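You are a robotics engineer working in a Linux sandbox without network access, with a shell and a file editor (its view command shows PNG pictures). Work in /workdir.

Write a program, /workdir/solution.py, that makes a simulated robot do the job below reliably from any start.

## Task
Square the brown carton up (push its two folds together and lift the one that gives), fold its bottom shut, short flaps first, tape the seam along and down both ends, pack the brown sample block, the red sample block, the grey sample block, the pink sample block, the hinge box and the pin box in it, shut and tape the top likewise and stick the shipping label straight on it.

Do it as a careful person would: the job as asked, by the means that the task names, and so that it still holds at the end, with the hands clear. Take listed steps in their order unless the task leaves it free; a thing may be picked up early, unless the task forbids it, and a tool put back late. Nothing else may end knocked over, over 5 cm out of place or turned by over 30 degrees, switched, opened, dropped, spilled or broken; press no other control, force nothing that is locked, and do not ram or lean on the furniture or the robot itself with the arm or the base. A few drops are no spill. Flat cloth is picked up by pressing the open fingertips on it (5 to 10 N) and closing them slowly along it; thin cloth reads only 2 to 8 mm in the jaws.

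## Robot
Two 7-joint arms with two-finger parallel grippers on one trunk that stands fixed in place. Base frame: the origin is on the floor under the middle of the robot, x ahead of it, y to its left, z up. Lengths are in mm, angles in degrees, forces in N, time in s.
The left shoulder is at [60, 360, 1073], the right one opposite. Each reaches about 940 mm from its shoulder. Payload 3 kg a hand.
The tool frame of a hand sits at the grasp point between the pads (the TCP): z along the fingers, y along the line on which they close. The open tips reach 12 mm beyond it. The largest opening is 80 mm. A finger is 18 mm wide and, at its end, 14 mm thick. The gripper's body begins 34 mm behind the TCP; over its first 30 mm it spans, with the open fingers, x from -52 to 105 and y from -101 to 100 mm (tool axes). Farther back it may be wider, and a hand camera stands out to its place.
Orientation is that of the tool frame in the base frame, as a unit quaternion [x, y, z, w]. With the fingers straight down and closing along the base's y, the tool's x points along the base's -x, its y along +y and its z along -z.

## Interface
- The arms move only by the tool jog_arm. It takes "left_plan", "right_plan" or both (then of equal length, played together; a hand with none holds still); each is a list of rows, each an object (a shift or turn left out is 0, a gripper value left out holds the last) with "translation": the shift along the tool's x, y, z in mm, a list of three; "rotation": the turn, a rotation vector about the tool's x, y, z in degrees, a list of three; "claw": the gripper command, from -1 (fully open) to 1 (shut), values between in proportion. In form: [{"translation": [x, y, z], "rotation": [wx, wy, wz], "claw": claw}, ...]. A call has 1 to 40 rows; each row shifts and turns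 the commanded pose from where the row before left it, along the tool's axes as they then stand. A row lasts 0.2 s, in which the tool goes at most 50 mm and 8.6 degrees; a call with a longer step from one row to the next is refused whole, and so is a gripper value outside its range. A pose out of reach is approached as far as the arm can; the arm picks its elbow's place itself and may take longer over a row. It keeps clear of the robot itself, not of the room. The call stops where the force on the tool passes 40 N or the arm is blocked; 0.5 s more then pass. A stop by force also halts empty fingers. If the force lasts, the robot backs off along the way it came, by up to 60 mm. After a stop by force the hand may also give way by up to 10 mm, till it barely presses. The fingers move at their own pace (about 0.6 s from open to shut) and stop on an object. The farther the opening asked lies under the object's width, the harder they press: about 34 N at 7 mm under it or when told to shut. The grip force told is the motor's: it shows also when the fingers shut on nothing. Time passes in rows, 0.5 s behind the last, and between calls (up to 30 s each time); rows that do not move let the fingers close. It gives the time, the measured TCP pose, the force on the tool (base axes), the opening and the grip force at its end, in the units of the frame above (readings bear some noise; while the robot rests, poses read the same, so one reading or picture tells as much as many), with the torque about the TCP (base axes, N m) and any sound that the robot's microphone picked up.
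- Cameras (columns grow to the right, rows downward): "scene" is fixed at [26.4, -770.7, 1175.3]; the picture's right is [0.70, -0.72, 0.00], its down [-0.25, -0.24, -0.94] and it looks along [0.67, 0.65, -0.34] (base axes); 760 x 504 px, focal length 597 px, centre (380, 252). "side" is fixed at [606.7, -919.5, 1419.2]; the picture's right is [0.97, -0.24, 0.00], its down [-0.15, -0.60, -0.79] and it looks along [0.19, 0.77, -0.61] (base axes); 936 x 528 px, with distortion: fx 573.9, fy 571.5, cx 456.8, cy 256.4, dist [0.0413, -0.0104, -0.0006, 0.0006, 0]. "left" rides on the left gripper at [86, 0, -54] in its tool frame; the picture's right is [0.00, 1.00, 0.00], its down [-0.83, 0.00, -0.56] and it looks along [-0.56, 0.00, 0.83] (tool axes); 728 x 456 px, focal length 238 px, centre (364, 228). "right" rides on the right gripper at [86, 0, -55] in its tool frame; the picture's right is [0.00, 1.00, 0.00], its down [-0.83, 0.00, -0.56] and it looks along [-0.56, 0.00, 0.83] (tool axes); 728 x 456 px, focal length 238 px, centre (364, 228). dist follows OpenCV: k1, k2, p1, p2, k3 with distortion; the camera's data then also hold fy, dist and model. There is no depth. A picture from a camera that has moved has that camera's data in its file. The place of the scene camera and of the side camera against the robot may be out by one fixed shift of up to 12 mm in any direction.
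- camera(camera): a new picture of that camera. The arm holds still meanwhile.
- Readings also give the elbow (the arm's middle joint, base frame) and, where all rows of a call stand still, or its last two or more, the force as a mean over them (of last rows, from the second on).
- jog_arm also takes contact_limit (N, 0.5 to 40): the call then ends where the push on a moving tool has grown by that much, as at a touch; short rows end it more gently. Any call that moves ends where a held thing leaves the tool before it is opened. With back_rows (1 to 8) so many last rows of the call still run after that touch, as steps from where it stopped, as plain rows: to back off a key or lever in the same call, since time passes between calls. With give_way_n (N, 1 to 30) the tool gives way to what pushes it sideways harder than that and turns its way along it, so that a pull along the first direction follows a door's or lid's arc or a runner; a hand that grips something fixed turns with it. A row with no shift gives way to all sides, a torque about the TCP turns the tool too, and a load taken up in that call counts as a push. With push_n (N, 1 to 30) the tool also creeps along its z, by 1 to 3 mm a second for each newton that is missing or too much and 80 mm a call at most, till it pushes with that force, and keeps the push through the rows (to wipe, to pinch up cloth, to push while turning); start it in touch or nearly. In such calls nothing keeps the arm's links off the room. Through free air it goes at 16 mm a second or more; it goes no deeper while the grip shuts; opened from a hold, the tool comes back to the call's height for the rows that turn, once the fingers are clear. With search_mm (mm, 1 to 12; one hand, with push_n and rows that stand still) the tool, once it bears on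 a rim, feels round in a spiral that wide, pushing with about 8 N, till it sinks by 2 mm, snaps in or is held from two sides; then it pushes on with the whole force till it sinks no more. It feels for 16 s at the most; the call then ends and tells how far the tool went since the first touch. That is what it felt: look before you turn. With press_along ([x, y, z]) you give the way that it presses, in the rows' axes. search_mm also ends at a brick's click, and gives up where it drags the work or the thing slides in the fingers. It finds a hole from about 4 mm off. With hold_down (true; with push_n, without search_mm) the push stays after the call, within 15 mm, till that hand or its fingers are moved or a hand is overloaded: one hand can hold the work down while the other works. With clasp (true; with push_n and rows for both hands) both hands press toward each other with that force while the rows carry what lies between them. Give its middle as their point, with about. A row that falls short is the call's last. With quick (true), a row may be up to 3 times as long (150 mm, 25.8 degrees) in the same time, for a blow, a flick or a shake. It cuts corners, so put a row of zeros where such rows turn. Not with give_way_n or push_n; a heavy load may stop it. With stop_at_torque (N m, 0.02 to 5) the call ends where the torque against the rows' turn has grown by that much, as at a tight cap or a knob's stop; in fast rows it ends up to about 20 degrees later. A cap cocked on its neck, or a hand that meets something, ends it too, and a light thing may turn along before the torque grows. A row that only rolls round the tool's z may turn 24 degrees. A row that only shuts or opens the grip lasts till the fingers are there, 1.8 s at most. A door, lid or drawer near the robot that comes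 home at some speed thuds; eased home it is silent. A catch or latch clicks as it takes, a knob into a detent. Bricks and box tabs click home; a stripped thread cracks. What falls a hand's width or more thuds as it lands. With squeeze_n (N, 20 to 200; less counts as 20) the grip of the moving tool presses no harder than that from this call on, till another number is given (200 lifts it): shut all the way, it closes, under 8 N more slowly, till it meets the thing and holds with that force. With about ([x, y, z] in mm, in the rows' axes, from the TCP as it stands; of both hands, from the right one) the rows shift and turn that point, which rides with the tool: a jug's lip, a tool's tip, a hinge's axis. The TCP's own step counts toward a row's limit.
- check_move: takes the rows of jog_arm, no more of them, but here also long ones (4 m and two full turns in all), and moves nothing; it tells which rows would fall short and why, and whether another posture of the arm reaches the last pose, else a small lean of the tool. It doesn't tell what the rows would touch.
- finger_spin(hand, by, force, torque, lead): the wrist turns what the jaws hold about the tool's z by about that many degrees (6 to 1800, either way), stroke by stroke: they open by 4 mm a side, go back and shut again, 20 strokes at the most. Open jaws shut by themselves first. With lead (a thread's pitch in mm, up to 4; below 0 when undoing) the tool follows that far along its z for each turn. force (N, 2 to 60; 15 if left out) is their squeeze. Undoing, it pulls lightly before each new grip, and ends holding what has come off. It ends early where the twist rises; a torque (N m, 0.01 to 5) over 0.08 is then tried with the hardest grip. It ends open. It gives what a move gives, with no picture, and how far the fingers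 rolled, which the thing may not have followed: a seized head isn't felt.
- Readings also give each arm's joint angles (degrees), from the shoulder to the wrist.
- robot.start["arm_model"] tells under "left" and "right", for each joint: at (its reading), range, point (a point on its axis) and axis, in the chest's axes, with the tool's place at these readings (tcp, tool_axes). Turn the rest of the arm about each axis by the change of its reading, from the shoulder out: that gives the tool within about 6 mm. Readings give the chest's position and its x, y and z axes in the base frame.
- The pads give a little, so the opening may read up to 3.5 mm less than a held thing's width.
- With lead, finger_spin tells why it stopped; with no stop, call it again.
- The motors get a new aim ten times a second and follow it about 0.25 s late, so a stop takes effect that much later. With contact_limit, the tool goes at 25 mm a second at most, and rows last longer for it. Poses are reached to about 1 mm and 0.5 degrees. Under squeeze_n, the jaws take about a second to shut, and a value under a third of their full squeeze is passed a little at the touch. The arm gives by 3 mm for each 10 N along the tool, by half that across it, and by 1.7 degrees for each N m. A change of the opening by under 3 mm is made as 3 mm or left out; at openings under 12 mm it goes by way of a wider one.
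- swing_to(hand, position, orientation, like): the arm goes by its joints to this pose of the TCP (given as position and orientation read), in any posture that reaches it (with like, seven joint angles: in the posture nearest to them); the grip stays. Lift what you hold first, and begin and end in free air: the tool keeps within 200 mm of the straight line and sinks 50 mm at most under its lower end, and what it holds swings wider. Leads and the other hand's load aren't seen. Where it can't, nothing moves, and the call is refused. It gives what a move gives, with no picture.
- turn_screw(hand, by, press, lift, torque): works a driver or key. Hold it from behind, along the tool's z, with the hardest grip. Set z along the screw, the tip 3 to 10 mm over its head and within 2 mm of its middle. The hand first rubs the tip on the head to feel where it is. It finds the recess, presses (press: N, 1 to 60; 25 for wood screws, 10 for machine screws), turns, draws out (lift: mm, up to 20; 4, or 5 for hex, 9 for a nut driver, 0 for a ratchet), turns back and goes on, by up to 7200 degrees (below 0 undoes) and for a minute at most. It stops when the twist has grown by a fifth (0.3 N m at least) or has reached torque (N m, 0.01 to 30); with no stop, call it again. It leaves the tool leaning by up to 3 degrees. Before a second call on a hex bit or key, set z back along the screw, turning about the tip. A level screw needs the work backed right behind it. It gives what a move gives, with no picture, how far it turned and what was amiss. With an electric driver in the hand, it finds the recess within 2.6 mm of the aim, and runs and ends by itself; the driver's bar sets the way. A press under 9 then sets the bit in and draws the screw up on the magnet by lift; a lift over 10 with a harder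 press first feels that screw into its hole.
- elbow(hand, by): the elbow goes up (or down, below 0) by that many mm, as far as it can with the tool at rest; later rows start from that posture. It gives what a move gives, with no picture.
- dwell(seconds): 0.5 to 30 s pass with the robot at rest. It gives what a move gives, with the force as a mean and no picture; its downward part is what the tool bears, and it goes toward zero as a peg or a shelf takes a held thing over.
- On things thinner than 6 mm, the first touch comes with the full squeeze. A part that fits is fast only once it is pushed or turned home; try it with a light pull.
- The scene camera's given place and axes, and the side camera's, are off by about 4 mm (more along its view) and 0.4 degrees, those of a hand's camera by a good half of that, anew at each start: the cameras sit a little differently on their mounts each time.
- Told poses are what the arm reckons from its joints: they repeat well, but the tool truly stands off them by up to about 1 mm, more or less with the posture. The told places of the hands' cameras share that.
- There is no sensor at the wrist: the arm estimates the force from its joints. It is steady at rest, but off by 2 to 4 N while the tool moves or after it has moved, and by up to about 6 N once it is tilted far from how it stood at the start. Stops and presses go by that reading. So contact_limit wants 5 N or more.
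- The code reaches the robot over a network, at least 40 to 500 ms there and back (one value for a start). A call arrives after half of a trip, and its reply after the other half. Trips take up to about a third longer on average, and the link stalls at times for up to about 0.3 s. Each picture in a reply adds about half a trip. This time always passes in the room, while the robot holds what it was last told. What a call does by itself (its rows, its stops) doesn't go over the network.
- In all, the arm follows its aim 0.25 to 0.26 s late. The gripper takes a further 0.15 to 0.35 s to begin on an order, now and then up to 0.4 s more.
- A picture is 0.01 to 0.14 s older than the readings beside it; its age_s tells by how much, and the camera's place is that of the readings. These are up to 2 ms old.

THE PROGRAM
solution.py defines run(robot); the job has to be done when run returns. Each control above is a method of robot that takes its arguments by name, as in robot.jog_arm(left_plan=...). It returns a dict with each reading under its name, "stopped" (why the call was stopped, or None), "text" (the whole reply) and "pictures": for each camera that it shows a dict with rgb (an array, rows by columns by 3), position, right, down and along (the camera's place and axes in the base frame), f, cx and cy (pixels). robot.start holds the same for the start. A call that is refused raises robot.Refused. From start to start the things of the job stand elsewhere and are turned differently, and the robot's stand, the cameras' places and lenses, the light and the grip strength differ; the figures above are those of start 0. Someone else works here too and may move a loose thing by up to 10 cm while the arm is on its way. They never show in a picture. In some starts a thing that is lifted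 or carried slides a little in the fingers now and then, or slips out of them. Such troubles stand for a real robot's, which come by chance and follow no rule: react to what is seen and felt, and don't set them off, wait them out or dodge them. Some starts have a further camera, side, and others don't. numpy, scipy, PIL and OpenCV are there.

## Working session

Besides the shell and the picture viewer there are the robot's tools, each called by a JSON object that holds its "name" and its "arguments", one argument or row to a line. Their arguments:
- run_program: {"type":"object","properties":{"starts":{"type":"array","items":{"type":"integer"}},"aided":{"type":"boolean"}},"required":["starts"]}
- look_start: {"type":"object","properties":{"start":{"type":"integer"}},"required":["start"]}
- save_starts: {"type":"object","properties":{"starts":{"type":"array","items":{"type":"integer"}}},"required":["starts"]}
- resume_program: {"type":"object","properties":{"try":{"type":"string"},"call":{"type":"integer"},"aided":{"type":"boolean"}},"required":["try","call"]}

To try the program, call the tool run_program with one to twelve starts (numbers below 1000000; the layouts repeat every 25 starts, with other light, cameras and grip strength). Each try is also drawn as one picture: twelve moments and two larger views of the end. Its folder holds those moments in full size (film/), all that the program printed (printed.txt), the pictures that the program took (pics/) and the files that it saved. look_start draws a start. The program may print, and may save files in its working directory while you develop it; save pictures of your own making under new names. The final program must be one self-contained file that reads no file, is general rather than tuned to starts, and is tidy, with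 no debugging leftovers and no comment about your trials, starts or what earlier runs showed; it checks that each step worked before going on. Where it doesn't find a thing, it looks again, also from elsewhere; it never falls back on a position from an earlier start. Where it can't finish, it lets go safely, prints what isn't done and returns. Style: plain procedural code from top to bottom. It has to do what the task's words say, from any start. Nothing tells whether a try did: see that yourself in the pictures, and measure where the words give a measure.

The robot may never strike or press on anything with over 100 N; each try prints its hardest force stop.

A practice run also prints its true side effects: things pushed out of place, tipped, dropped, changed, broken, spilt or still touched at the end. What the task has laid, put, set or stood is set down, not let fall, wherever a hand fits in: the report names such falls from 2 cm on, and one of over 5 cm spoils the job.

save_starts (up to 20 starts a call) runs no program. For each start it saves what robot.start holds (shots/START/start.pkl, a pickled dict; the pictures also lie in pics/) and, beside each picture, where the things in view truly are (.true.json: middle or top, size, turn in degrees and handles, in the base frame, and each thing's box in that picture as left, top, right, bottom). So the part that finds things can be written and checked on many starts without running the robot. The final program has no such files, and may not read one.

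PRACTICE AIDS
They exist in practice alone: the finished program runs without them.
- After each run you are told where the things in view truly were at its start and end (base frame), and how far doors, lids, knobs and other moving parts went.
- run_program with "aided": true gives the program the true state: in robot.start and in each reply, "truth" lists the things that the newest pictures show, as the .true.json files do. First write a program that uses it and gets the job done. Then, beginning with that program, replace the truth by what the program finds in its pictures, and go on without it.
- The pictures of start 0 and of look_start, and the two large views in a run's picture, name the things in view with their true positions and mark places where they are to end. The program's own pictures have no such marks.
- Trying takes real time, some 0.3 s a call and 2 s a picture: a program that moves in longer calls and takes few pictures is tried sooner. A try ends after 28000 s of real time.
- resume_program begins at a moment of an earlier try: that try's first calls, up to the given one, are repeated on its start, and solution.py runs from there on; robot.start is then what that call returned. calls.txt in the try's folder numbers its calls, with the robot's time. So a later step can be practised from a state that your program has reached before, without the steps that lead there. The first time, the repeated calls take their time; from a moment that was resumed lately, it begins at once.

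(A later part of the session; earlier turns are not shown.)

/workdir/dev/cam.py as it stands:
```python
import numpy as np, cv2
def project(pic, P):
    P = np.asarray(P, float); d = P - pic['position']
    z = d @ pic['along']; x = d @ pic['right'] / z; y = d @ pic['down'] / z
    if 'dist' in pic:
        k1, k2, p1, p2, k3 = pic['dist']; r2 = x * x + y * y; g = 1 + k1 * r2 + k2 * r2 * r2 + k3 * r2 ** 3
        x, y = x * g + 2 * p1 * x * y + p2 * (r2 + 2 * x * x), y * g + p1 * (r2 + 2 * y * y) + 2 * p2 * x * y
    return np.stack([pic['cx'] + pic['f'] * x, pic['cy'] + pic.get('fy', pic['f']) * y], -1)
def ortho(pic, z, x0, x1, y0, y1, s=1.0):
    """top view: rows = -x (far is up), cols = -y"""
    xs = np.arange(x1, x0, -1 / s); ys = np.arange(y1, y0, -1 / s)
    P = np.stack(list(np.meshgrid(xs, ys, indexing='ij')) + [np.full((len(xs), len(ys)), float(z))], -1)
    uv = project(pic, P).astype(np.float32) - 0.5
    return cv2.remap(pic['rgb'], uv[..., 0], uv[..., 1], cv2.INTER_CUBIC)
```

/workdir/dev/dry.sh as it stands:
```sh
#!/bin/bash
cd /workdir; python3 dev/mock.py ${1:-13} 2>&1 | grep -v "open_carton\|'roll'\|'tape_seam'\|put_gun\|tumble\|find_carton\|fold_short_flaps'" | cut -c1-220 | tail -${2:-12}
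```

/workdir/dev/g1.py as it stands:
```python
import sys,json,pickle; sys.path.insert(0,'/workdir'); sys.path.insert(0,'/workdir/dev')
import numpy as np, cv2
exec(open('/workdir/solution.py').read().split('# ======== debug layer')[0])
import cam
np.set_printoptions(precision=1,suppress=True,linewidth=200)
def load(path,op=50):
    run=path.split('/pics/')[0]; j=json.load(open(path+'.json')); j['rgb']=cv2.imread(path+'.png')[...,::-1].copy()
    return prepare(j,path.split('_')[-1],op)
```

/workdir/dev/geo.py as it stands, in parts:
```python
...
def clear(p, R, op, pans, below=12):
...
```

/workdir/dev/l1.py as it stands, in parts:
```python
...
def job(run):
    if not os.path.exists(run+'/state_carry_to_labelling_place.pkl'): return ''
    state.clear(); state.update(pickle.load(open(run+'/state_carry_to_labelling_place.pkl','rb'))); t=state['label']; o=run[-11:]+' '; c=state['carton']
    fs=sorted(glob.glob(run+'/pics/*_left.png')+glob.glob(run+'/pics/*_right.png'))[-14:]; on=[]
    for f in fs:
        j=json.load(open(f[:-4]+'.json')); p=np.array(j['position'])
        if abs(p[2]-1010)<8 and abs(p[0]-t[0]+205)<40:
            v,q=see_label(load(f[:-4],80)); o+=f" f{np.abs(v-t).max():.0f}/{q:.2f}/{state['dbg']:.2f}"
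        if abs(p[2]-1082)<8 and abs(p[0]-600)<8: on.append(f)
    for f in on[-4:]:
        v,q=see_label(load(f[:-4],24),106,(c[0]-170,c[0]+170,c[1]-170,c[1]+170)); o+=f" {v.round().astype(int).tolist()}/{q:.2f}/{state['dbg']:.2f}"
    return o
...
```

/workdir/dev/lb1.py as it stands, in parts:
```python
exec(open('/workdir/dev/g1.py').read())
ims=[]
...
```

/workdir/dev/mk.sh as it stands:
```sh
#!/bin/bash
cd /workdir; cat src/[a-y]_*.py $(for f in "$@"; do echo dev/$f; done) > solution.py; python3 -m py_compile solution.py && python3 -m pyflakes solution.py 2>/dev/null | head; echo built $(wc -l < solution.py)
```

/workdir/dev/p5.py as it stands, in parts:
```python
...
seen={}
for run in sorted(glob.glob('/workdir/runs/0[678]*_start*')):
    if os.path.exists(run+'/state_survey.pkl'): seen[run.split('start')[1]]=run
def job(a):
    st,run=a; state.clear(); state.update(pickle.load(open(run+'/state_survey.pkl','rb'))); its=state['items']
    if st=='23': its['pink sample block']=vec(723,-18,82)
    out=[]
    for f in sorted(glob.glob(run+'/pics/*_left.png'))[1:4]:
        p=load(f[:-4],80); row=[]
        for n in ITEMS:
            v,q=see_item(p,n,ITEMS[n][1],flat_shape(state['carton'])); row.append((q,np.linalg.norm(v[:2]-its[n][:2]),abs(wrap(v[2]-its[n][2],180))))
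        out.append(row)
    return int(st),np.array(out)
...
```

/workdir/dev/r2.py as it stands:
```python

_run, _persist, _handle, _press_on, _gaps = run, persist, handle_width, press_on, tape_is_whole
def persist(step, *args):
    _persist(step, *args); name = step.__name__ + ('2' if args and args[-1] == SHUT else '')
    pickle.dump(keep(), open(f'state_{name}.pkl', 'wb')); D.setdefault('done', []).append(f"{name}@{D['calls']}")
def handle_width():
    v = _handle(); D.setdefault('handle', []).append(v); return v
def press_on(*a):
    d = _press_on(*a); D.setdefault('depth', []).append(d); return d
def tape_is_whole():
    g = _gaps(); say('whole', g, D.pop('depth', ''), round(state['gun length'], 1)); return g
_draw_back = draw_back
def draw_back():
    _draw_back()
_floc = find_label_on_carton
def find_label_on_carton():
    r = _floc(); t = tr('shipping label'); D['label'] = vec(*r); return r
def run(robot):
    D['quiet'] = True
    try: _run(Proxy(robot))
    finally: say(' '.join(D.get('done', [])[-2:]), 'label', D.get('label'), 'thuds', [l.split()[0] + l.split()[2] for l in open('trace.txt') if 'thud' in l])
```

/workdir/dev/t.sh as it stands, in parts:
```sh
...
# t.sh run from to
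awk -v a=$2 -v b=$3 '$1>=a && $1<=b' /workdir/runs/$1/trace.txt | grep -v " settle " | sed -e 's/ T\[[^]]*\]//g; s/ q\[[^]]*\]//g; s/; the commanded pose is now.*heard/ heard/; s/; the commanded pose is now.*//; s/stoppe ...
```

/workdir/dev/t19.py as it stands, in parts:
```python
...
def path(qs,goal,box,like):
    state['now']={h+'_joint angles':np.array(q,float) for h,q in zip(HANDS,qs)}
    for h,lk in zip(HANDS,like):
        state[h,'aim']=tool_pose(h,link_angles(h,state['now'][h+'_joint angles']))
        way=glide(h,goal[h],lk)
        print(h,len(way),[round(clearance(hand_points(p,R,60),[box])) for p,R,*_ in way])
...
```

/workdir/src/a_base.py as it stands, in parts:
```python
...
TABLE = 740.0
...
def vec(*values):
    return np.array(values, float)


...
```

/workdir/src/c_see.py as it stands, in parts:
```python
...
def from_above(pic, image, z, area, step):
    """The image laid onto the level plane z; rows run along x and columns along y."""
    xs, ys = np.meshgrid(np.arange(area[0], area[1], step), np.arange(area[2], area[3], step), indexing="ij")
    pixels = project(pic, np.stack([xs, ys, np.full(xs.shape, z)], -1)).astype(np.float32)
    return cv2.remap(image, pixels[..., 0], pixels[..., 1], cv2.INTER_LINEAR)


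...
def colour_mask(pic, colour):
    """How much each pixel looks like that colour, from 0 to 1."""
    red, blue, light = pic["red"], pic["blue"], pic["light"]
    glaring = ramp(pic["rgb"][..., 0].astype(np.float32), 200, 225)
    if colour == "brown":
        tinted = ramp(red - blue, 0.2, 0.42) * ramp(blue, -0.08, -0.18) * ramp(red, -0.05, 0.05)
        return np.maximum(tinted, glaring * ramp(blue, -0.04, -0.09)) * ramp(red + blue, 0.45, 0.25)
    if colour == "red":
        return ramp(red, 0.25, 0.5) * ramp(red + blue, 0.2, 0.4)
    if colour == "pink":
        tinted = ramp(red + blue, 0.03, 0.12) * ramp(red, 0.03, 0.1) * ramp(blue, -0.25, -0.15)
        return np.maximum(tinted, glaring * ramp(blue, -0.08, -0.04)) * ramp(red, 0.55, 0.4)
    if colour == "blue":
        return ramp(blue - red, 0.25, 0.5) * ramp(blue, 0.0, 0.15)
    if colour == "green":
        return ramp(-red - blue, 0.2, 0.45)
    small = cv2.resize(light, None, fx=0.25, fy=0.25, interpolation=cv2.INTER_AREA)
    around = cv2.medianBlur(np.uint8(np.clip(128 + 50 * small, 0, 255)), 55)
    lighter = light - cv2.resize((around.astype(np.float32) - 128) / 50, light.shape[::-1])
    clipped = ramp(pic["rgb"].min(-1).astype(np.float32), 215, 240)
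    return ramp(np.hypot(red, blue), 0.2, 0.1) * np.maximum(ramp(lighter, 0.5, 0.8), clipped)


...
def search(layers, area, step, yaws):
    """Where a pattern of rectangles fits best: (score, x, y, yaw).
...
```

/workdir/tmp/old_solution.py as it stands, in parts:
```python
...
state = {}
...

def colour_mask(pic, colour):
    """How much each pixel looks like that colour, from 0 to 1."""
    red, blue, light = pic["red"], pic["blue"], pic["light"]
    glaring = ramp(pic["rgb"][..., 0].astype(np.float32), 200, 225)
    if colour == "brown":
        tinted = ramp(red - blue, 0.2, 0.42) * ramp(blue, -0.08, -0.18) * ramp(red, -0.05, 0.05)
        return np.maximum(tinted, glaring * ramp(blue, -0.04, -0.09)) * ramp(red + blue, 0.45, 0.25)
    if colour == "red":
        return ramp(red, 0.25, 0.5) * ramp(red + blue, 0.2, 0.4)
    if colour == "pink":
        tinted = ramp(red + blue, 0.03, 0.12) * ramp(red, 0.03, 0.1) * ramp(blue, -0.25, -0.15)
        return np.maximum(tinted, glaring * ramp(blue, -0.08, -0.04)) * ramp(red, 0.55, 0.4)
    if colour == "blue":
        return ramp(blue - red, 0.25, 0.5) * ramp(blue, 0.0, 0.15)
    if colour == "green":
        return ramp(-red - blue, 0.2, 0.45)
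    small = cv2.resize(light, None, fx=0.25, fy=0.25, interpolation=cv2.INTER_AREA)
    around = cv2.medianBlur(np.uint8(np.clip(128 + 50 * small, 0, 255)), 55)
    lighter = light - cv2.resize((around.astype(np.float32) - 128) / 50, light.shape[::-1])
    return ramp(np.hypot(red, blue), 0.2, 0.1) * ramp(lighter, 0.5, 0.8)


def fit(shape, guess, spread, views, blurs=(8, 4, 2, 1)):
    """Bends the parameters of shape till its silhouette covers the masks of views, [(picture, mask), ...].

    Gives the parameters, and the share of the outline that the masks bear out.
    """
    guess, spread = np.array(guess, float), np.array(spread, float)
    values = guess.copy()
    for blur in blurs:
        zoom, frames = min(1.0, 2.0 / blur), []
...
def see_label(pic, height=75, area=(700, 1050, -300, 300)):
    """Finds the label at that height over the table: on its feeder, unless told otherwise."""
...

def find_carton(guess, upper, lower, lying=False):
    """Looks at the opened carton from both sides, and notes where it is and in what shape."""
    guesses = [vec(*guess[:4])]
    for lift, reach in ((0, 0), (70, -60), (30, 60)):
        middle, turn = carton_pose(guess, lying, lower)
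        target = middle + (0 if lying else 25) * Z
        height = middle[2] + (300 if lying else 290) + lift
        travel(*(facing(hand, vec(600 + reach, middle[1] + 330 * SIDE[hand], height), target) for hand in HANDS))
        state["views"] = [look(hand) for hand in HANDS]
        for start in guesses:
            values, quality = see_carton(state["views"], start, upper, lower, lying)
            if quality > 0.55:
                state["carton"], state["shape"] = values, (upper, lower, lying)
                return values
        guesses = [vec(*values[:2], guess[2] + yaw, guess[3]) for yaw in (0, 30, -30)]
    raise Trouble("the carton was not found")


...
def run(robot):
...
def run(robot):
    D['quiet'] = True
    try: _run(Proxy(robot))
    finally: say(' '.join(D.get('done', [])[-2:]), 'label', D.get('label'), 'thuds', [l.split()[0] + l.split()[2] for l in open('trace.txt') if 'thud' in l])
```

```bash
cd /workdir; cat > dev/lb2.py <<'E'
exec(open('/workdir/dev/g1.py').read())
import glob,os
from multiprocessing import Pool
cv2.setNumThreads(1); np.set_printoptions(precision=2)
new=colour_mask
src=open('/workdir/tmp/old_solution.py').read(); i=src.index('def colour_mask'); exec(src[i:src.index('def fit(')].replace('def colour_mask','def old'))
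def job(run):
    global colour_mask
    out=[]
    state.clear(); state.update(pickle.load(open(run+'/state_survey.pkl','rb'))); lab=state['label']
    for f in sorted(glob.glob(run+'/pics/*_left.png'))[1:4]:
        p=load(f[:-4],80); row=[]
        for colour_mask in (old,new):
            v,q=see_label(p); row+=[q,np.linalg.norm(v[:2]-lab[:2]),abs(v[2]-lab[2])]
        out.append(row)
    top=[]
    if os.path.exists(run+'/state_press_label.pkl'):
        state.update(pickle.load(open(run+'/state_press_label.pkl','rb'))); c=state['carton']
        k=[int(l.split()[0]) for l in open(run+'/trace.txt') if 'find_carton' in l][-1]
        fs=[f for f in sorted(glob.glob(run+'/pics/*_left.png'))][-1:]
        n=int(fs[0][-12:-9]); fs+=[f for f in sorted(glob.glob(run+'/pics/*_right.png')) if int(f[-13:-10])>n][:1]
        for f in fs:
            p=load(f[:-4],24); row=[]; vs=[]
            for colour_mask in (old,new):
                v,q=see_label(p,106,(c[0]-170,c[0]+170,c[1]-170,c[1]+170)); row.append(q); vs.append(v)
            top.append(row+[np.linalg.norm(vs[0][:2]-vs[1][:2]),abs(vs[0][2]-vs[1][2])])
    return run[-12:],np.array(out),np.array(top)
runs=[r for r in sorted(glob.glob('/workdir/runs/0[678]*_start*')) if os.path.exists(r+'/state_survey.pkl') and os.path.exists(r+'/trace.txt')]
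with Pool(2) as pool: R=pool.map(job,runs)
for r,o,t in R:
    if o[:,[0,3]].min()<0.75 or o[:,4].max()>3 or (len(t) and (t[:,:2].min()<0.75 or t[:,2].max()>2)): print(r,o[:,0],o[:,3],o[:,4],t.ravel())
A=np.vstack([o for _,o,_ in R]); print(len(A),np.percentile(A,[0,10,50,90,100],axis=0))
A=np.vstack([t for _,_,t in R if len(t)]); print(len(A),np.percentile(A,[0,10,50,90,100],axis=0))
E
time python3 dev/lb2.py
```

```text
s/062_start1 [0. 1. 1.] [0. 1. 1.] [1.06 1.54 2.71] []
/062_start13 [1.   0.   0.99] [1.   0.   0.99] [  0.05 256.69   1.28] []
s/062_start5 [1. 0. 1.] [1. 0. 1.] [ 0.   15.9   0.95] []
s/069_start1 [0. 1. 1.] [0. 1. 1.] [0.97 0.41 0.4 ] []
/069_start13 [1.   0.   0.99] [1.   0.   0.99] [  0.01 255.82   1.06] []
s/069_start5 [1. 0. 1.] [1. 0. 1.] [ 0.   15.78  1.17] []
s/070_start1 [0. 1. 1.] [0. 1. 1.] [1.06 0.55 1.62] []
/070_start13 [1.   0.   0.99] [1.   0.   0.99] [  0.18 255.16   1.21] []
s/070_start5 [1. 0. 1.] [1. 0. 1.] [ 0.   17.11  1.33] []
/073_start13 [1.   0.   0.99] [1.   0.   0.99] [  0.07 254.02   1.  ] []
/073_start17 [1. 0. 0.] [1. 0. 0.] [0.59 0.31 1.21] []
/073_start20 [0.99 0.   0.99] [0.99 0.   0.99] [0.01 0.88 0.21] []
s/077_start0 [0.98 0.   0.99] [0.98 0.   0.99] [0.   1.31 0.69] [1. 1. 0. 0. 1. 1. 0. 0.]
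s/077_start1 [0. 1. 1.] [0. 1. 1.] [1.05 1.55 2.22] [1.   1.   0.   0.   0.99 0.99 0.   0.  ]
s/077_start3 [0.99 0.   0.99] [0.99 0.   0.99] [0.21 1.26 0.48] []
s/077_start4 [1.   0.   0.99] [1.   0.   0.99] [0.09 1.08 1.41] [1. 1. 0. 0. 1. 1. 0. 0.]
s/077_start6 [1. 0. 1.] [1. 0. 1.] [0.   1.43 0.74] [1. 1. 0. 0. 1. 1. 0. 0.]
s/077_start8 [0.   0.99 1.  ] [0.   0.99 1.  ] [0.   2.46 0.94] []
/078_start10 [0.99 0.   0.99] [0.99 0.   0.99] [0.   0.54 0.65] []
/078_start11 [0.   0.99 1.  ] [0.   0.99 1.  ] [0.   0.55 0.52] [1. 1. 0. 0. 1. 1. 0. 0.]
/078_start14 [1. 0. 1.] [0.99 0.   0.99] [0.28 0.9  0.4 ] [1.   1.   0.   0.   1.   1.   0.28 1.1 ]
/078_start15 [1.   0.   0.99] [1.   0.   0.99] [  0.   188.65   0.61] [1. 1. 0. 0. 1. 1. 0. 0.]
s/078_start2 [0.99 0.   0.99] [0.99 0.   0.99] [2.91 4.6  1.15] []
s/078_start3 [0.99 0.   0.99] [0.99 0.   0.99] [0.2  1.03 0.56] []
s/078_start8 [0.   0.99 0.99] [0.   0.99 0.99] [0.   2.35 1.58] [1. 1. 0. 0. 1. 1. 0. 0.]
/081_start16 [1.   0.98 0.  ] [1.   0.98 0.  ] [0.02 0.47 0.54] [1. 1. 0. 0. 1. 1. 0. 0.]
/081_start18 [1.   0.   0.99] [1.   0.   0.99] [0.04 0.17 1.42] [1. 1. 0. 0. 1. 1. 0. 0.]
/081_start19 [0.99 0.   0.99] [0.99 0.99 0.99] [0.04 1.23 0.99] []
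s/081_start2 [0.99 0.   0.99] [0.99 0.   1.  ] [0.01 0.61 0.71] [1. 1. 0. 0. 1. 1. 0. 0.]
/081_start21 [0.99 0.   0.99] [0.99 0.   0.99] [0.   1.12 1.04] [1. 1. 0. 0. 1. 1. 0. 0.]
/081_start22 [0.99 0.   0.99] [0.99 0.   0.99] [0.   1.77 1.44] [1. 1. 0. 0. 1. 1. 0. 0.]
/081_start23 [0.   0.   0.98] [0.99 0.   0.98] [1.43 0.38 3.05] []
/081_start24 [0.99 0.   0.99] [0.99 0.   0.99] [0.   1.67 0.25] [1. 1. 0. 0. 1. 1. 0. 0.]
s/081_start3 [0.99 0.   0.99] [0.99 0.   0.99] [0.   1.08 0.34] []
s/081_start5 [1. 0. 1.] [1. 0. 1.] [ 0.   14.26  0.99] [1. 1. 0. 0. 1. 1. 0. 0.]
086_start101 [0. 1. 1.] [0. 1. 1.] [1.   0.   2.58] [1. 1. 0. 0. 1. 1. 0. 0.]
086_start108 [0.   1.   0.99] [0.   1.   0.99] [0.89 0.   0.56] [1. 1. 0. 0. 1. 1. 0. 0.]
086_start110 [0.99 0.   1.  ] [0.99 0.   1.  ] [0.   0.33 0.58] [1. 1. 0. 0. 1. 1. 0. 0.]
086_start113 [1. 0. 1.] [1. 0. 1.] [ 0.   24.88  0.48] [1. 1. 0. 0. 1. 1. 0. 0.]
086_start117 [0.99 0.   0.  ] [0.99 0.   0.  ] [0.   0.67 1.46] [0.99 0.99 0.   0.   1.   1.   0.   0.  ]
086_start120 [0.99 0.   0.98] [0.99 0.   0.98] [0.   0.84 0.61] [1. 1. 0. 0. 1. 1. 0. 0.]
086_start121 [0.98 0.   0.99] [0.98 0.   0.99] [0.   0.62 0.74] [1. 1. 0. 0. 1. 1. 0. 0.]
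/086_start19 [0.99 0.   0.99] [0.99 0.   0.99] [0.07 0.8  1.43] [1. 1. 0. 0. 1. 1. 0. 0.]
/086_start23 [0. 0. 0.] [0.99 0.   0.98] [2.16 0.83 3.25] [1. 1. 0. 0. 1. 1. 0. 0.]
s/086_start3 [0.99 0.   0.99] [0.99 0.   0.99] [0.   1.02 0.36] [1. 1. 0. 0. 1. 1. 0. 0.]
156 [[  0.     0.     0.     0.     0.     0.  ]
 [  0.     0.     0.     0.     0.     0.  ]
 [  0.99   0.68   0.18   0.99   0.68   0.18]
 [  1.     2.47   1.04   1.     2.52   0.86]
 [  1.   188.65 100.77   1.   256.69 100.77]]
58 [[0.99 0.99 0.   0.  ]
 [1.   1.   0.   0.  ]
 [1.   1.   0.   0.  ]
 [1.   1.   0.   0.  ]
 [1.   1.   0.28 1.1 ]]
real	0m12.595s
user	0m22.788s
sys	0m0.290s
```

```bash
cd /workdir; cat > dev/lb3.py <<'E'
exec(open('/workdir/dev/g1.py').read())
import glob,os
from multiprocessing import Pool
cv2.setNumThreads(1); np.set_printoptions(precision=2)
def score(pic,k,close,height=75,area=(700,1050,-300,300)):
    mask = cv2.morphologyEx(colour_mask(pic, "white"), cv2.MORPH_CLOSE, np.ones((k, k)))
    top = from_above(pic, (2 * mask - 1) * pic["free"], TABLE + height, area, 4)
    if close: top=cv2.morphologyEx(top, cv2.MORPH_CLOSE, np.ones((close, close)))
    return search([(top, [(2, -57, 57, -38, 38), (-2, -72, 72, -53, 53)])], area, 4, range(-84, 91, 6)),top
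def job(run):
    out=[];ims=[]
    state.clear(); state.update(pickle.load(open(run+'/state_survey.pkl','rb'))); lab=state['label']
    for f in sorted(glob.glob(run+'/pics/*_left.png'))[1:4]:
        p=load(f[:-4],80); row=[]
        for k,c in ((5,0),(9,0),(5,5)):
            s,top=score(p,k,c); row+=[s[0],np.linalg.norm(vec(*s[1:3])-lab[:2])]
        out.append(row)
        if row[0]<1.1:
            a=(lab[0]-90,lab[0]+90,lab[1]-90,lab[1]+90)
            ims.append(np.hstack([from_above(p,p['rgb'][...,::-1].copy(),815,a,1.5)[:120,:120],np.dstack([np.uint8(255*from_above(p,colour_mask(p,'white')*p['free'],815,a,1.5))[:120,:120]]*3)]))
    return np.array(out),ims
runs=[r for r in sorted(glob.glob('/workdir/runs/0[78]*_start*')) if os.path.exists(r+'/state_survey.pkl') and os.path.exists(r+'/trace.txt')]
with Pool(2) as pool: R=pool.map(job,runs)
A=np.vstack([o for o,_ in R]); 
for k in (0,2,4):
    ok=A[:,k+1]<10; print(k,ok.sum(),np.percentile(A[ok,k],[0,5,10,25,50]),np.sort(A[~ok,k]))
ims=[i for _,l in R for i in l][:42]; ims+=[0*ims[0]]*(-len(ims)%6)
cv2.imwrite('tmp/lb3.png',np.vstack([np.hstack(ims[i:i+6]) for i in range(0,len(ims),6)]))
E
python3 dev/lb3.py
```

```text
0 132 [0.61 0.81 0.91 1.1  1.43] [0.5  0.51 0.63 0.7  0.79 0.81]
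2 132 [0.6  0.81 0.91 1.14 1.46] [0.51 0.52 0.63 0.7  0.79 0.8 ]
4 131 [0.6  0.85 0.92 1.14 1.44] [0.51 0.52 0.63 0.7  0.7  0.76 0.78]
```

View /workdir/tmp/lb3.png

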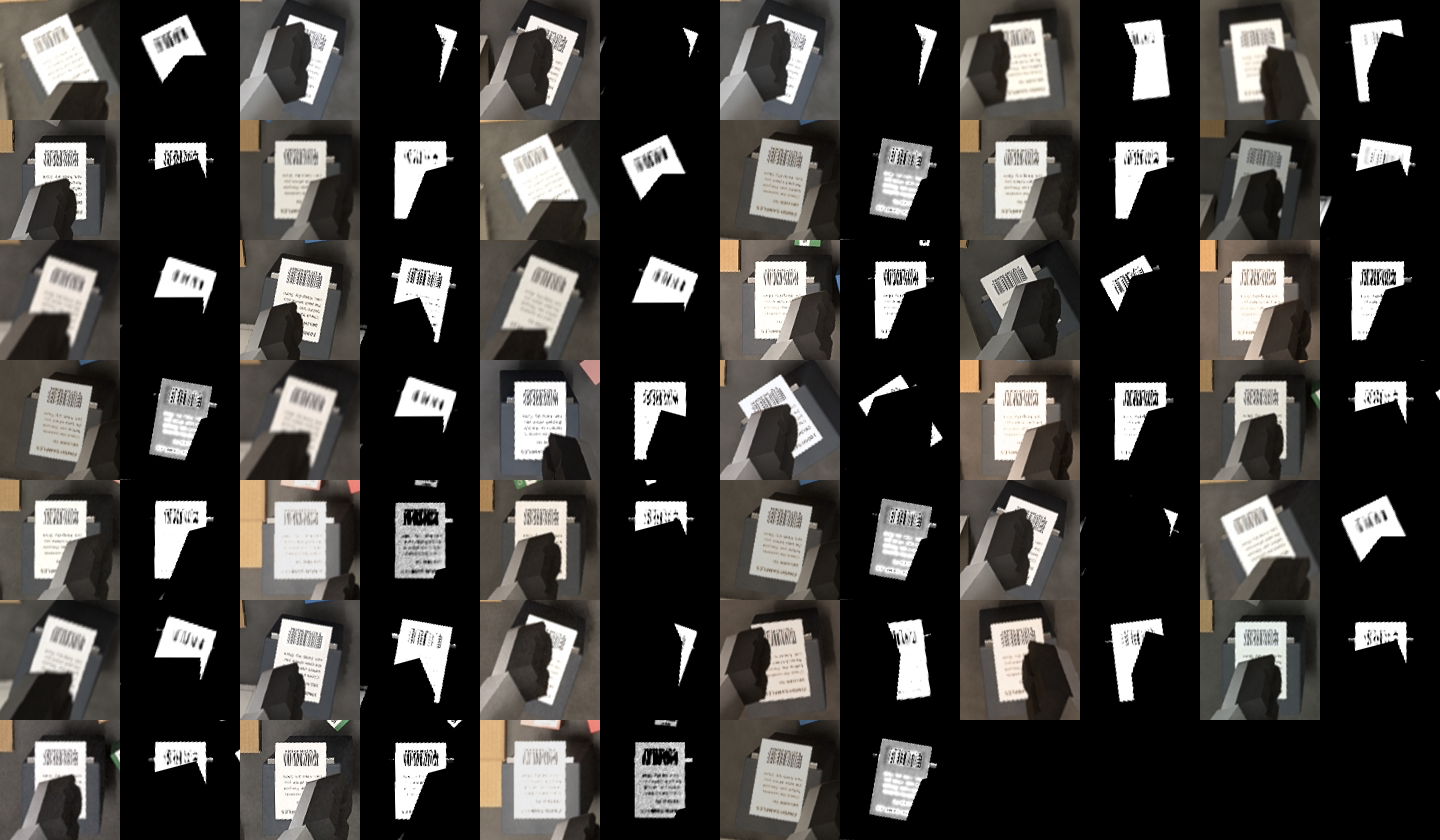

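```bash
cd /workdir; sed -i 's/np.maximum(ramp(lighter, 0.5, 0.8), clipped)/np.maximum(ramp(lighter, 0.4, 0.65), clipped)/' src/c_see.py; bash dev/mk.sh dbg.py r2.py; python3 dev/lb3.py; python3 dev/lb2.py | awk '{print}' | egrep "start(23|19|2|17|117) |^ |^[0-9]+ \["
```

```text
built 1894
0 128 [0.72 0.88 1.01 1.17 1.44] [0.52 0.52 0.63 0.66 0.72 0.73 0.74 0.79 0.8  0.88]
2 127 [0.72 0.89 1.03 1.19 1.47] [0.52 0.53 0.63 0.66 0.72 0.73 0.74 0.77 0.79 0.79 0.87]
4 126 [0.72 0.89 1.02 1.18 1.43] [0.53 0.53 0.64 0.66 0.73 0.74 0.75 0.75 0.76 0.77 0.78 0.87]
/073_start17 [1. 0. 0.] [1. 0. 0.] [  0.74   0.37 259.43] []
s/078_start2 [0.99 0.   0.99] [0.98 0.   0.98] [3.17 4.68 1.25] []
/081_start19 [0.99 0.   0.99] [0.99 0.   0.98] [0.06 1.15 1.  ] []
s/081_start2 [0.99 0.   0.99] [0.97 0.   0.98] [1.2  0.55 0.68] [1.   1.   0.89 0.51 1.   1.   0.32 0.39]
/081_start23 [0.   0.   0.98] [0.96 0.98 0.96] [1.19 0.47 2.96] []
086_start117 [0.99 0.   0.  ] [0.99 0.   0.  ] [0.06 1.06 1.56] [0.99 1.   1.2  3.12 1.   1.   0.18 0.01]
/086_start19 [0.99 0.   0.99] [0.99 0.   0.99] [0.11 0.63 1.41] [1.   1.   0.26 0.39 1.   1.   0.69 0.72]
/086_start23 [0. 0. 0.] [0.97 0.98 0.96] [2.   0.64 3.19] [1.   1.   0.84 0.88 1.   1.   0.48 0.57]
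156 [[  0.     0.     0.     0.     0.02   0.01]
 [  0.     0.     0.     0.     0.11   0.06]
 [  0.99   0.68   0.18   0.98   0.69   0.32]
 [  1.     2.47   1.04   0.99   3.28   1.21]
 [  1.   188.65 100.77   1.   273.98  96.01]]
58 [[0.99 1.   0.01 0.01]
 [1.   1.   0.14 0.08]
 [1.   1.   0.4  0.39]
 [1.   1.   0.85 1.58]
 [1.   1.   1.61 3.23]]
```

```bash
cd /workdir; sed -i 's/np.maximum(ramp(lighter, 0.4, 0.65), clipped)/np.maximum(ramp(lighter, 0.5, 0.8), clipped)/' src/c_see.py; bash dev/mk.sh dbg.py r2.py && bash dev/dry.sh 13 2>&1 | tail -8; bash dev/mk.sh; grep -n "open(\|pickle\|truth\|debug" solution.py; cp solution.py tmp/final_v1.py
```

```text
built 1894
   WARN ('approach_item', 1034) left limit [  32.   23.  -56. -112.   23.  120. -162.] at [621. 167. 990.]
   WARN ('approach_item', 1035) left limit [   9.   18.  -30. -115.   12.  130. -162.] at [625. 164. 956.]
   WARN ('bring_item', 1069) left limit [  -5.   29.  -14. -117.   12.  144. -162.] at [625. 164. 838.]
   WARN ('bring_item', 1070) left limit [ -10.   38.   -9. -114.   12.  152. -162.] at [625. 165. 763.]
   WARN ('bring_item', 1071) left limit [ -10.   38.   -9. -114.   12.  152. -162.] at [625. 165. 763.]
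   WARN ('bring_item', 1073) left limit [  -9.   37.   -9. -115.   12.  151. -162.] at [625. 165. 770.]
[398 791s] whole False [0, 0, 0, 0, 0] 175.0
The carton is packed, taped and labelled.
built 1805
```

{"name": "run_program", "arguments": {
  "starts": [200,202,204,205,206,207,209,211,214,215,216,218],
  "aided": false
}}

```text
start 200: the program ran to its end; ended at 1216 s after 518 calls; force stops 0; side effects: none; picture: runs/087_start200/film.png
truly, at the start (base frame, mm): brown carton middle [735.0, -205.0, 742.0], turned -90.0 degrees; sample block middle [581.0, -36.0, 751.0], turned -87.0 degrees; brown carton inside top [690.0, -205.0, 828.0], turned -90.0 degrees; sample block middle [782.0, 197.0, 751.0], turned -50.0 degrees; sample block middle [752.0, 51.0, 751.0], turned 7.0 degrees; sample block middle [659.0, 73.0, 751.0], turned -170.0 degrees; hinge box middle [765.0, -37.0, 756.0], turned 125.0 degrees; pin box middle [587.0, 161.0, 756.0], turned -83.0 degrees; shipping label middle [865.0, 25.0, 815.0], turned -90.0 degrees; brown carton front bottom flap middle [641.0, -205.0, 742.0], turned to 0.0 degrees (shut 90.0, open 0.0); brown carton left bottom flap middle [645.0, -170.0, 749.0], turned to 0.0 degrees (shut 90.0, open 0.0); brown carton back bottom flap middle [641.0, -375.0, 752.0], turned to 0.0 degrees (shut 90.0, open 0.0); brown carton left wall middle [735.0, -170.0, 749.0], turned to 2.0 degrees (shut 90.0, open 0.0); brown carton back wall middle [735.0, -375.0, 752.0], turned to 178.0 degrees (shut 90.0, open 0.0); brown carton right bottom flap middle [645.0, -410.0, 745.0], turned to -0.0 degrees (shut 90.0, open 0.0); brown carton right wall middle [735.0, -410.0, 745.0], turned to 2.0 degrees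 (shut 90.0, open 0.0)
truly, at the end (base frame, mm): brown carton middle [693.0, -262.0, 792.0], turned -54.0 degrees; sample block middle [658.0, -290.0, 754.0], turned -144.0 degrees; brown carton inside top [623.0, -312.0, 748.0], turned -54.0 degrees; sample block middle [589.0, -340.0, 754.0], turned -144.0 degrees; sample block middle [659.0, -289.0, 776.0], turned 35.0 degrees; sample block middle [589.0, -339.0, 776.0], turned -145.0 degrees; hinge box middle [657.0, -290.0, 803.0], turned 36.0 degrees; pin box middle [589.0, -338.0, 803.0], turned 36.0 degrees; shipping label middle [593.0, -342.0, 845.0], turned -144.0 degrees; red tape gun middle [731.0, -626.0, 769.0], turned 10.0 degrees; brown carton left top flap middle [580.0, -250.0, 837.0], turned to 92.4 degrees (shut 90.0, open 0.0); brown carton right wall middle [696.0, -414.0, 792.0], turned to 87.8 degrees (shut 90.0, open 0.0); brown carton right top flap middle [669.0, -380.0, 838.0], turned to 92.1 degrees (shut 90.0, open 0.0); brown carton front top flap middle [658.0, -287.0, 843.0], turned to 90.3 degrees (shut 90.0, open 0.0); brown carton left wall middle [553.0, -216.0, 792.0], turned to 87.8 degrees (shut 90.0, open 0.0); brown carton right bottom flap middle [669.0, -380.0, 745.0], turned to 89.7 degrees (shut 90.0, open 0.0)
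truly, parts that move: brown carton front bottom flap turns from 90 (shut) to 0 (open) degrees: 0 at the start, 0 to 90.3 on the way, 90 at the end; brown carton left bottom flap turns from 90 (shut) to 0 (open) degrees: 0 at the start, -0.4 to 172 on the way, 89.7 at the end; brown carton back bottom flap turns from 90 (shut) to 0 (open) degrees: 0 at the start, -2.5 to 90.4 on the way, 90 at the end; brown carton left wall turns from 90 (shut) to 0 (open) degrees: 2 at the start, 2 to 95 on the way, 87.8 at the end; brown carton back wall turns from 90 (shut) to 0 (open) degrees: 178 at the start, 85 to 178 on the way, 92.2 at the end; brown carton right bottom flap turns from 90 (shut) to 0 (open) degrees: -0 at the start, -0.9 to 172 on the way, 89.7 at the end; brown carton right wall turns from 90 (shut) to 0 (open) degrees: 2 at the start, 2 to 95 on the way, 87.8 at the end; brown carton back top flap turns from 90 (shut) to 0 (open) degrees: 0 at the start, 0 to 90.4 on the way, 90.2 at the end
The carton is packed, taped and labelled.

start 202: the program ran to its end; ended at 975 s after 506 calls; force stops 0; side effects: none; picture: runs/087_start202/film.png
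truly, at the start (base frame, mm): brown carton middle [735.0, -205.0, 742.0], turned -90.0 degrees; sample block middle [592.0, 147.0, 751.0], turned 163.0 degrees; brown carton inside top [690.0, -205.0, 828.0], turned -90.0 degrees; sample block middle [670.0, -5.0, 751.0], turned -103.0 degrees; sample block middle [708.0, 196.0, 751.0], turned 53.0 degrees; sample block middle [654.0, 75.0, 751.0], turned 2.0 degrees; hinge box middle [773.0, 30.0, 756.0], turned -86.0 degrees; pin box middle [847.0, 160.0, 756.0], turned 83.0 degrees; shipping label middle [865.0, 25.0, 815.0], turned -90.0 degrees; brown carton back bottom flap middle [641.0, -375.0, 752.0], turned to 0.0 degrees (shut 90.0, open 0.0); brown carton front bottom flap middle [641.0, -205.0, 742.0], turned to 0.0 degrees (shut 90.0, open 0.0); brown carton right bottom flap middle [645.0, -410.0, 745.0], turned to -0.0 degrees (shut 90.0, open 0.0); brown carton left bottom flap middle [645.0, -170.0, 749.0], turned to 0.0 degrees (shut 90.0, open 0.0); brown carton back wall middle [735.0, -375.0, 752.0], turned to 178.0 degrees (shut 90.0, open 0.0); brown carton right wall middle [735.0, -411.0, 745.0], turned to 2.0 degrees (shut 90.0, open 0.0); brown carton left wall middle [735.0, -170.0, 749.0], turned to 2.0 degrees (shut 90.0, open 0.0)
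truly, at the end (base frame, mm): brown carton middle [695.0, -263.0, 792.0], turned -54.0 degrees; brown carton inside top [624.0, -313.0, 748.0], turned -54.0 degrees; sample block middle [590.0, -340.0, 755.0], turned -144.0 degrees; sample block middle [660.0, -290.0, 776.0], turned 35.0 degrees; sample block middle [589.0, -340.0, 776.0], turned -145.0 degrees; hinge box middle [659.0, -291.0, 803.0], turned 35.0 degrees; pin box middle [589.0, -340.0, 803.0], turned 35.0 degrees; shipping label middle [592.0, -341.0, 845.0], turned -145.0 degrees; red tape gun middle [730.0, -626.0, 769.0], turned 10.0 degrees; brown carton left top flap middle [581.0, -251.0, 839.0], turned to 90.7 degrees (shut 90.0, open 0.0); brown carton right wall middle [697.0, -415.0, 792.0], turned to 87.8 degrees (shut 90.0, open 0.0); brown carton right top flap middle [670.0, -381.0, 839.0], turned to 90.6 degrees (shut 90.0, open 0.0); brown carton left wall middle [555.0, -217.0, 792.0], turned to 87.8 degrees (shut 90.0, open 0.0); brown carton front top flap middle [659.0, -288.0, 843.0], turned to 90.2 degrees (shut 90.0, open 0.0); brown carton right bottom flap middle [670.0, -381.0, 745.0], turned to 89.7 degrees (shut 90.0, open 0.0); brown carton back top flap middle [592.0, -344.0, 843.0], turned to 90.2 degrees (shut 90.0, open 0.0)
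truly, parts that move: brown carton back bottom flap turns from 90 (shut) to 0 (open) degrees: 0 at the start, -3.1 to 90.3 on the way, 90 at the end; brown carton front bottom flap turns from 90 (shut) to 0 (open) degrees: 0 at the start, 0 to 90.3 on the way, 90 at the end; brown carton right bottom flap turns from 90 (shut) to 0 (open) degrees: -0 at the start, -0.4 to 172 on the way, 89.7 at the end; brown carton left bottom flap turns from 90 (shut) to 0 (open) degrees: 0 at the start, -0.4 to 172 on the way, 89.7 at the end; brown carton back wall turns from 90 (shut) to 0 (open) degrees: 178 at the start, 85.7 to 178 on the way, 92.2 at the end; brown carton right wall turns from 90 (shut) to 0 (open) degrees: 2 at the start, 2 to 94.3 on the way, 87.8 at the end; brown carton left wall turns from 90 (shut) to 0 (open) degrees: 2 at the start, 2 to 94.3 on the way, 87.8 at the end; brown carton back top flap turns from 90 (shut) to 0 (open) degrees: 0 at the start, 0 to 90.3 on the way, 90.2 at the end
The carton is packed, taped and labelled.

start 204: the program ran to its end; ended at 993 s after 520 calls; force stops 2, the hardest at 40 N; side effects: none; picture: runs/087_start204/film.png
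truly, at the start (base frame, mm): brown carton middle [735.0, -205.0, 742.0], turned -90.0 degrees; sample block middle [601.0, -5.0, 751.0], turned -87.0 degrees; brown carton inside top [690.0, -205.0, 828.0], turned -90.0 degrees; sample block middle [601.0, 100.0, 751.0], turned -92.0 degrees; sample block middle [681.0, -5.0, 751.0], turned -93.0 degrees; sample block middle [681.0, 100.0, 751.0], turned -88.0 degrees; hinge box middle [761.0, -5.0, 756.0], turned -88.0 degrees; pin box middle [730.0, 184.0, 756.0], turned 19.0 degrees; shipping label middle [865.0, 25.0, 815.0], turned -90.0 degrees; brown carton front bottom flap middle [641.0, -205.0, 742.0], turned to 0.0 degrees (shut 90.0, open 0.0); brown carton back bottom flap middle [641.0, -375.0, 752.0], turned to 0.0 degrees (shut 90.0, open 0.0); brown carton left bottom flap middle [645.0, -170.0, 749.0], turned to 0.0 degrees (shut 90.0, open 0.0); brown carton right bottom flap middle [645.0, -410.0, 745.0], turned to -0.0 degrees (shut 90.0, open 0.0); brown carton back wall middle [735.0, -375.0, 752.0], turned to 178.0 degrees (shut 90.0, open 0.0); brown carton left wall middle [735.0, -170.0, 749.0], turned to 2.0 degrees (shut 90.0, open 0.0); brown carton right wall middle [735.0, -411.0, 745.0], turned to 2.0 degrees (shut 90.0, open 0.0)
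truly, at the end (base frame, mm): brown carton middle [695.0, -262.0, 792.0], turned -55.0 degrees; sample block middle [660.0, -289.0, 754.0], turned -145.0 degrees; brown carton inside top [624.0, -312.0, 748.0], turned -55.0 degrees; sample block middle [589.0, -340.0, 754.0], turned 36.0 degrees; sample block middle [661.0, -290.0, 776.0], turned 34.0 degrees; sample block middle [590.0, -340.0, 776.0], turned 35.0 degrees; hinge box middle [659.0, -289.0, 803.0], turned -144.0 degrees; pin box middle [591.0, -338.0, 803.0], turned -144.0 degrees; shipping label middle [597.0, -343.0, 845.0], turned -145.0 degrees; red tape gun middle [730.0, -627.0, 769.0], turned 10.0 degrees; brown carton left top flap middle [581.0, -250.0, 838.0], turned to 90.9 degrees (shut 90.0, open 0.0); brown carton right wall middle [696.0, -414.0, 792.0], turned to 87.7 degrees (shut 90.0, open 0.0); brown carton right top flap middle [670.0, -380.0, 839.0], turned to 90.7 degrees (shut 90.0, open 0.0); brown carton left wall middle [555.0, -216.0, 792.0], turned to 87.7 degrees (shut 90.0, open 0.0); brown carton front top flap middle [659.0, -287.0, 843.0], turned to 90.2 degrees (shut 90.0, open 0.0); brown carton right bottom flap middle [670.0, -380.0, 745.0], turned to 89.7 degrees (shut 90.0, open 0.0)
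truly, parts that move: brown carton front bottom flap turns from 90 (shut) to 0 (open) degrees: 0 at the start, -0.2 to 90.3 on the way, 90 at the end; brown carton back bottom flap turns from 90 (shut) to 0 (open) degrees: 0 at the start, -3.1 to 90.3 on the way, 90 at the end; brown carton left bottom flap turns from 90 (shut) to 0 (open) degrees: 0 at the start, -0.2 to 172 on the way, 89.7 at the end; brown carton right bottom flap turns from 90 (shut) to 0 (open) degrees: -0 at the start, -0.4 to 172 on the way, 89.7 at the end; brown carton back wall turns from 90 (shut) to 0 (open) degrees: 178 at the start, 85.2 to 178 on the way, 92.3 at the end; brown carton left wall turns from 90 (shut) to 0 (open) degrees: 2 at the start, 2 to 94.8 on the way, 87.7 at the end; brown carton right wall turns from 90 (shut) to 0 (open) degrees: 2 at the start, 2 to 94.8 on the way, 87.7 at the end; brown carton back top flap turns from 90 (shut) to 0 (open) degrees: 0 at the start, 0 to 90.3 on the way, 90.2 at the end
clear_carton_area: stopped in row 3 (left hand): the force on the tool passed its limit at 40 N (the readings are from after the stop); the commanded pose is now the measured one
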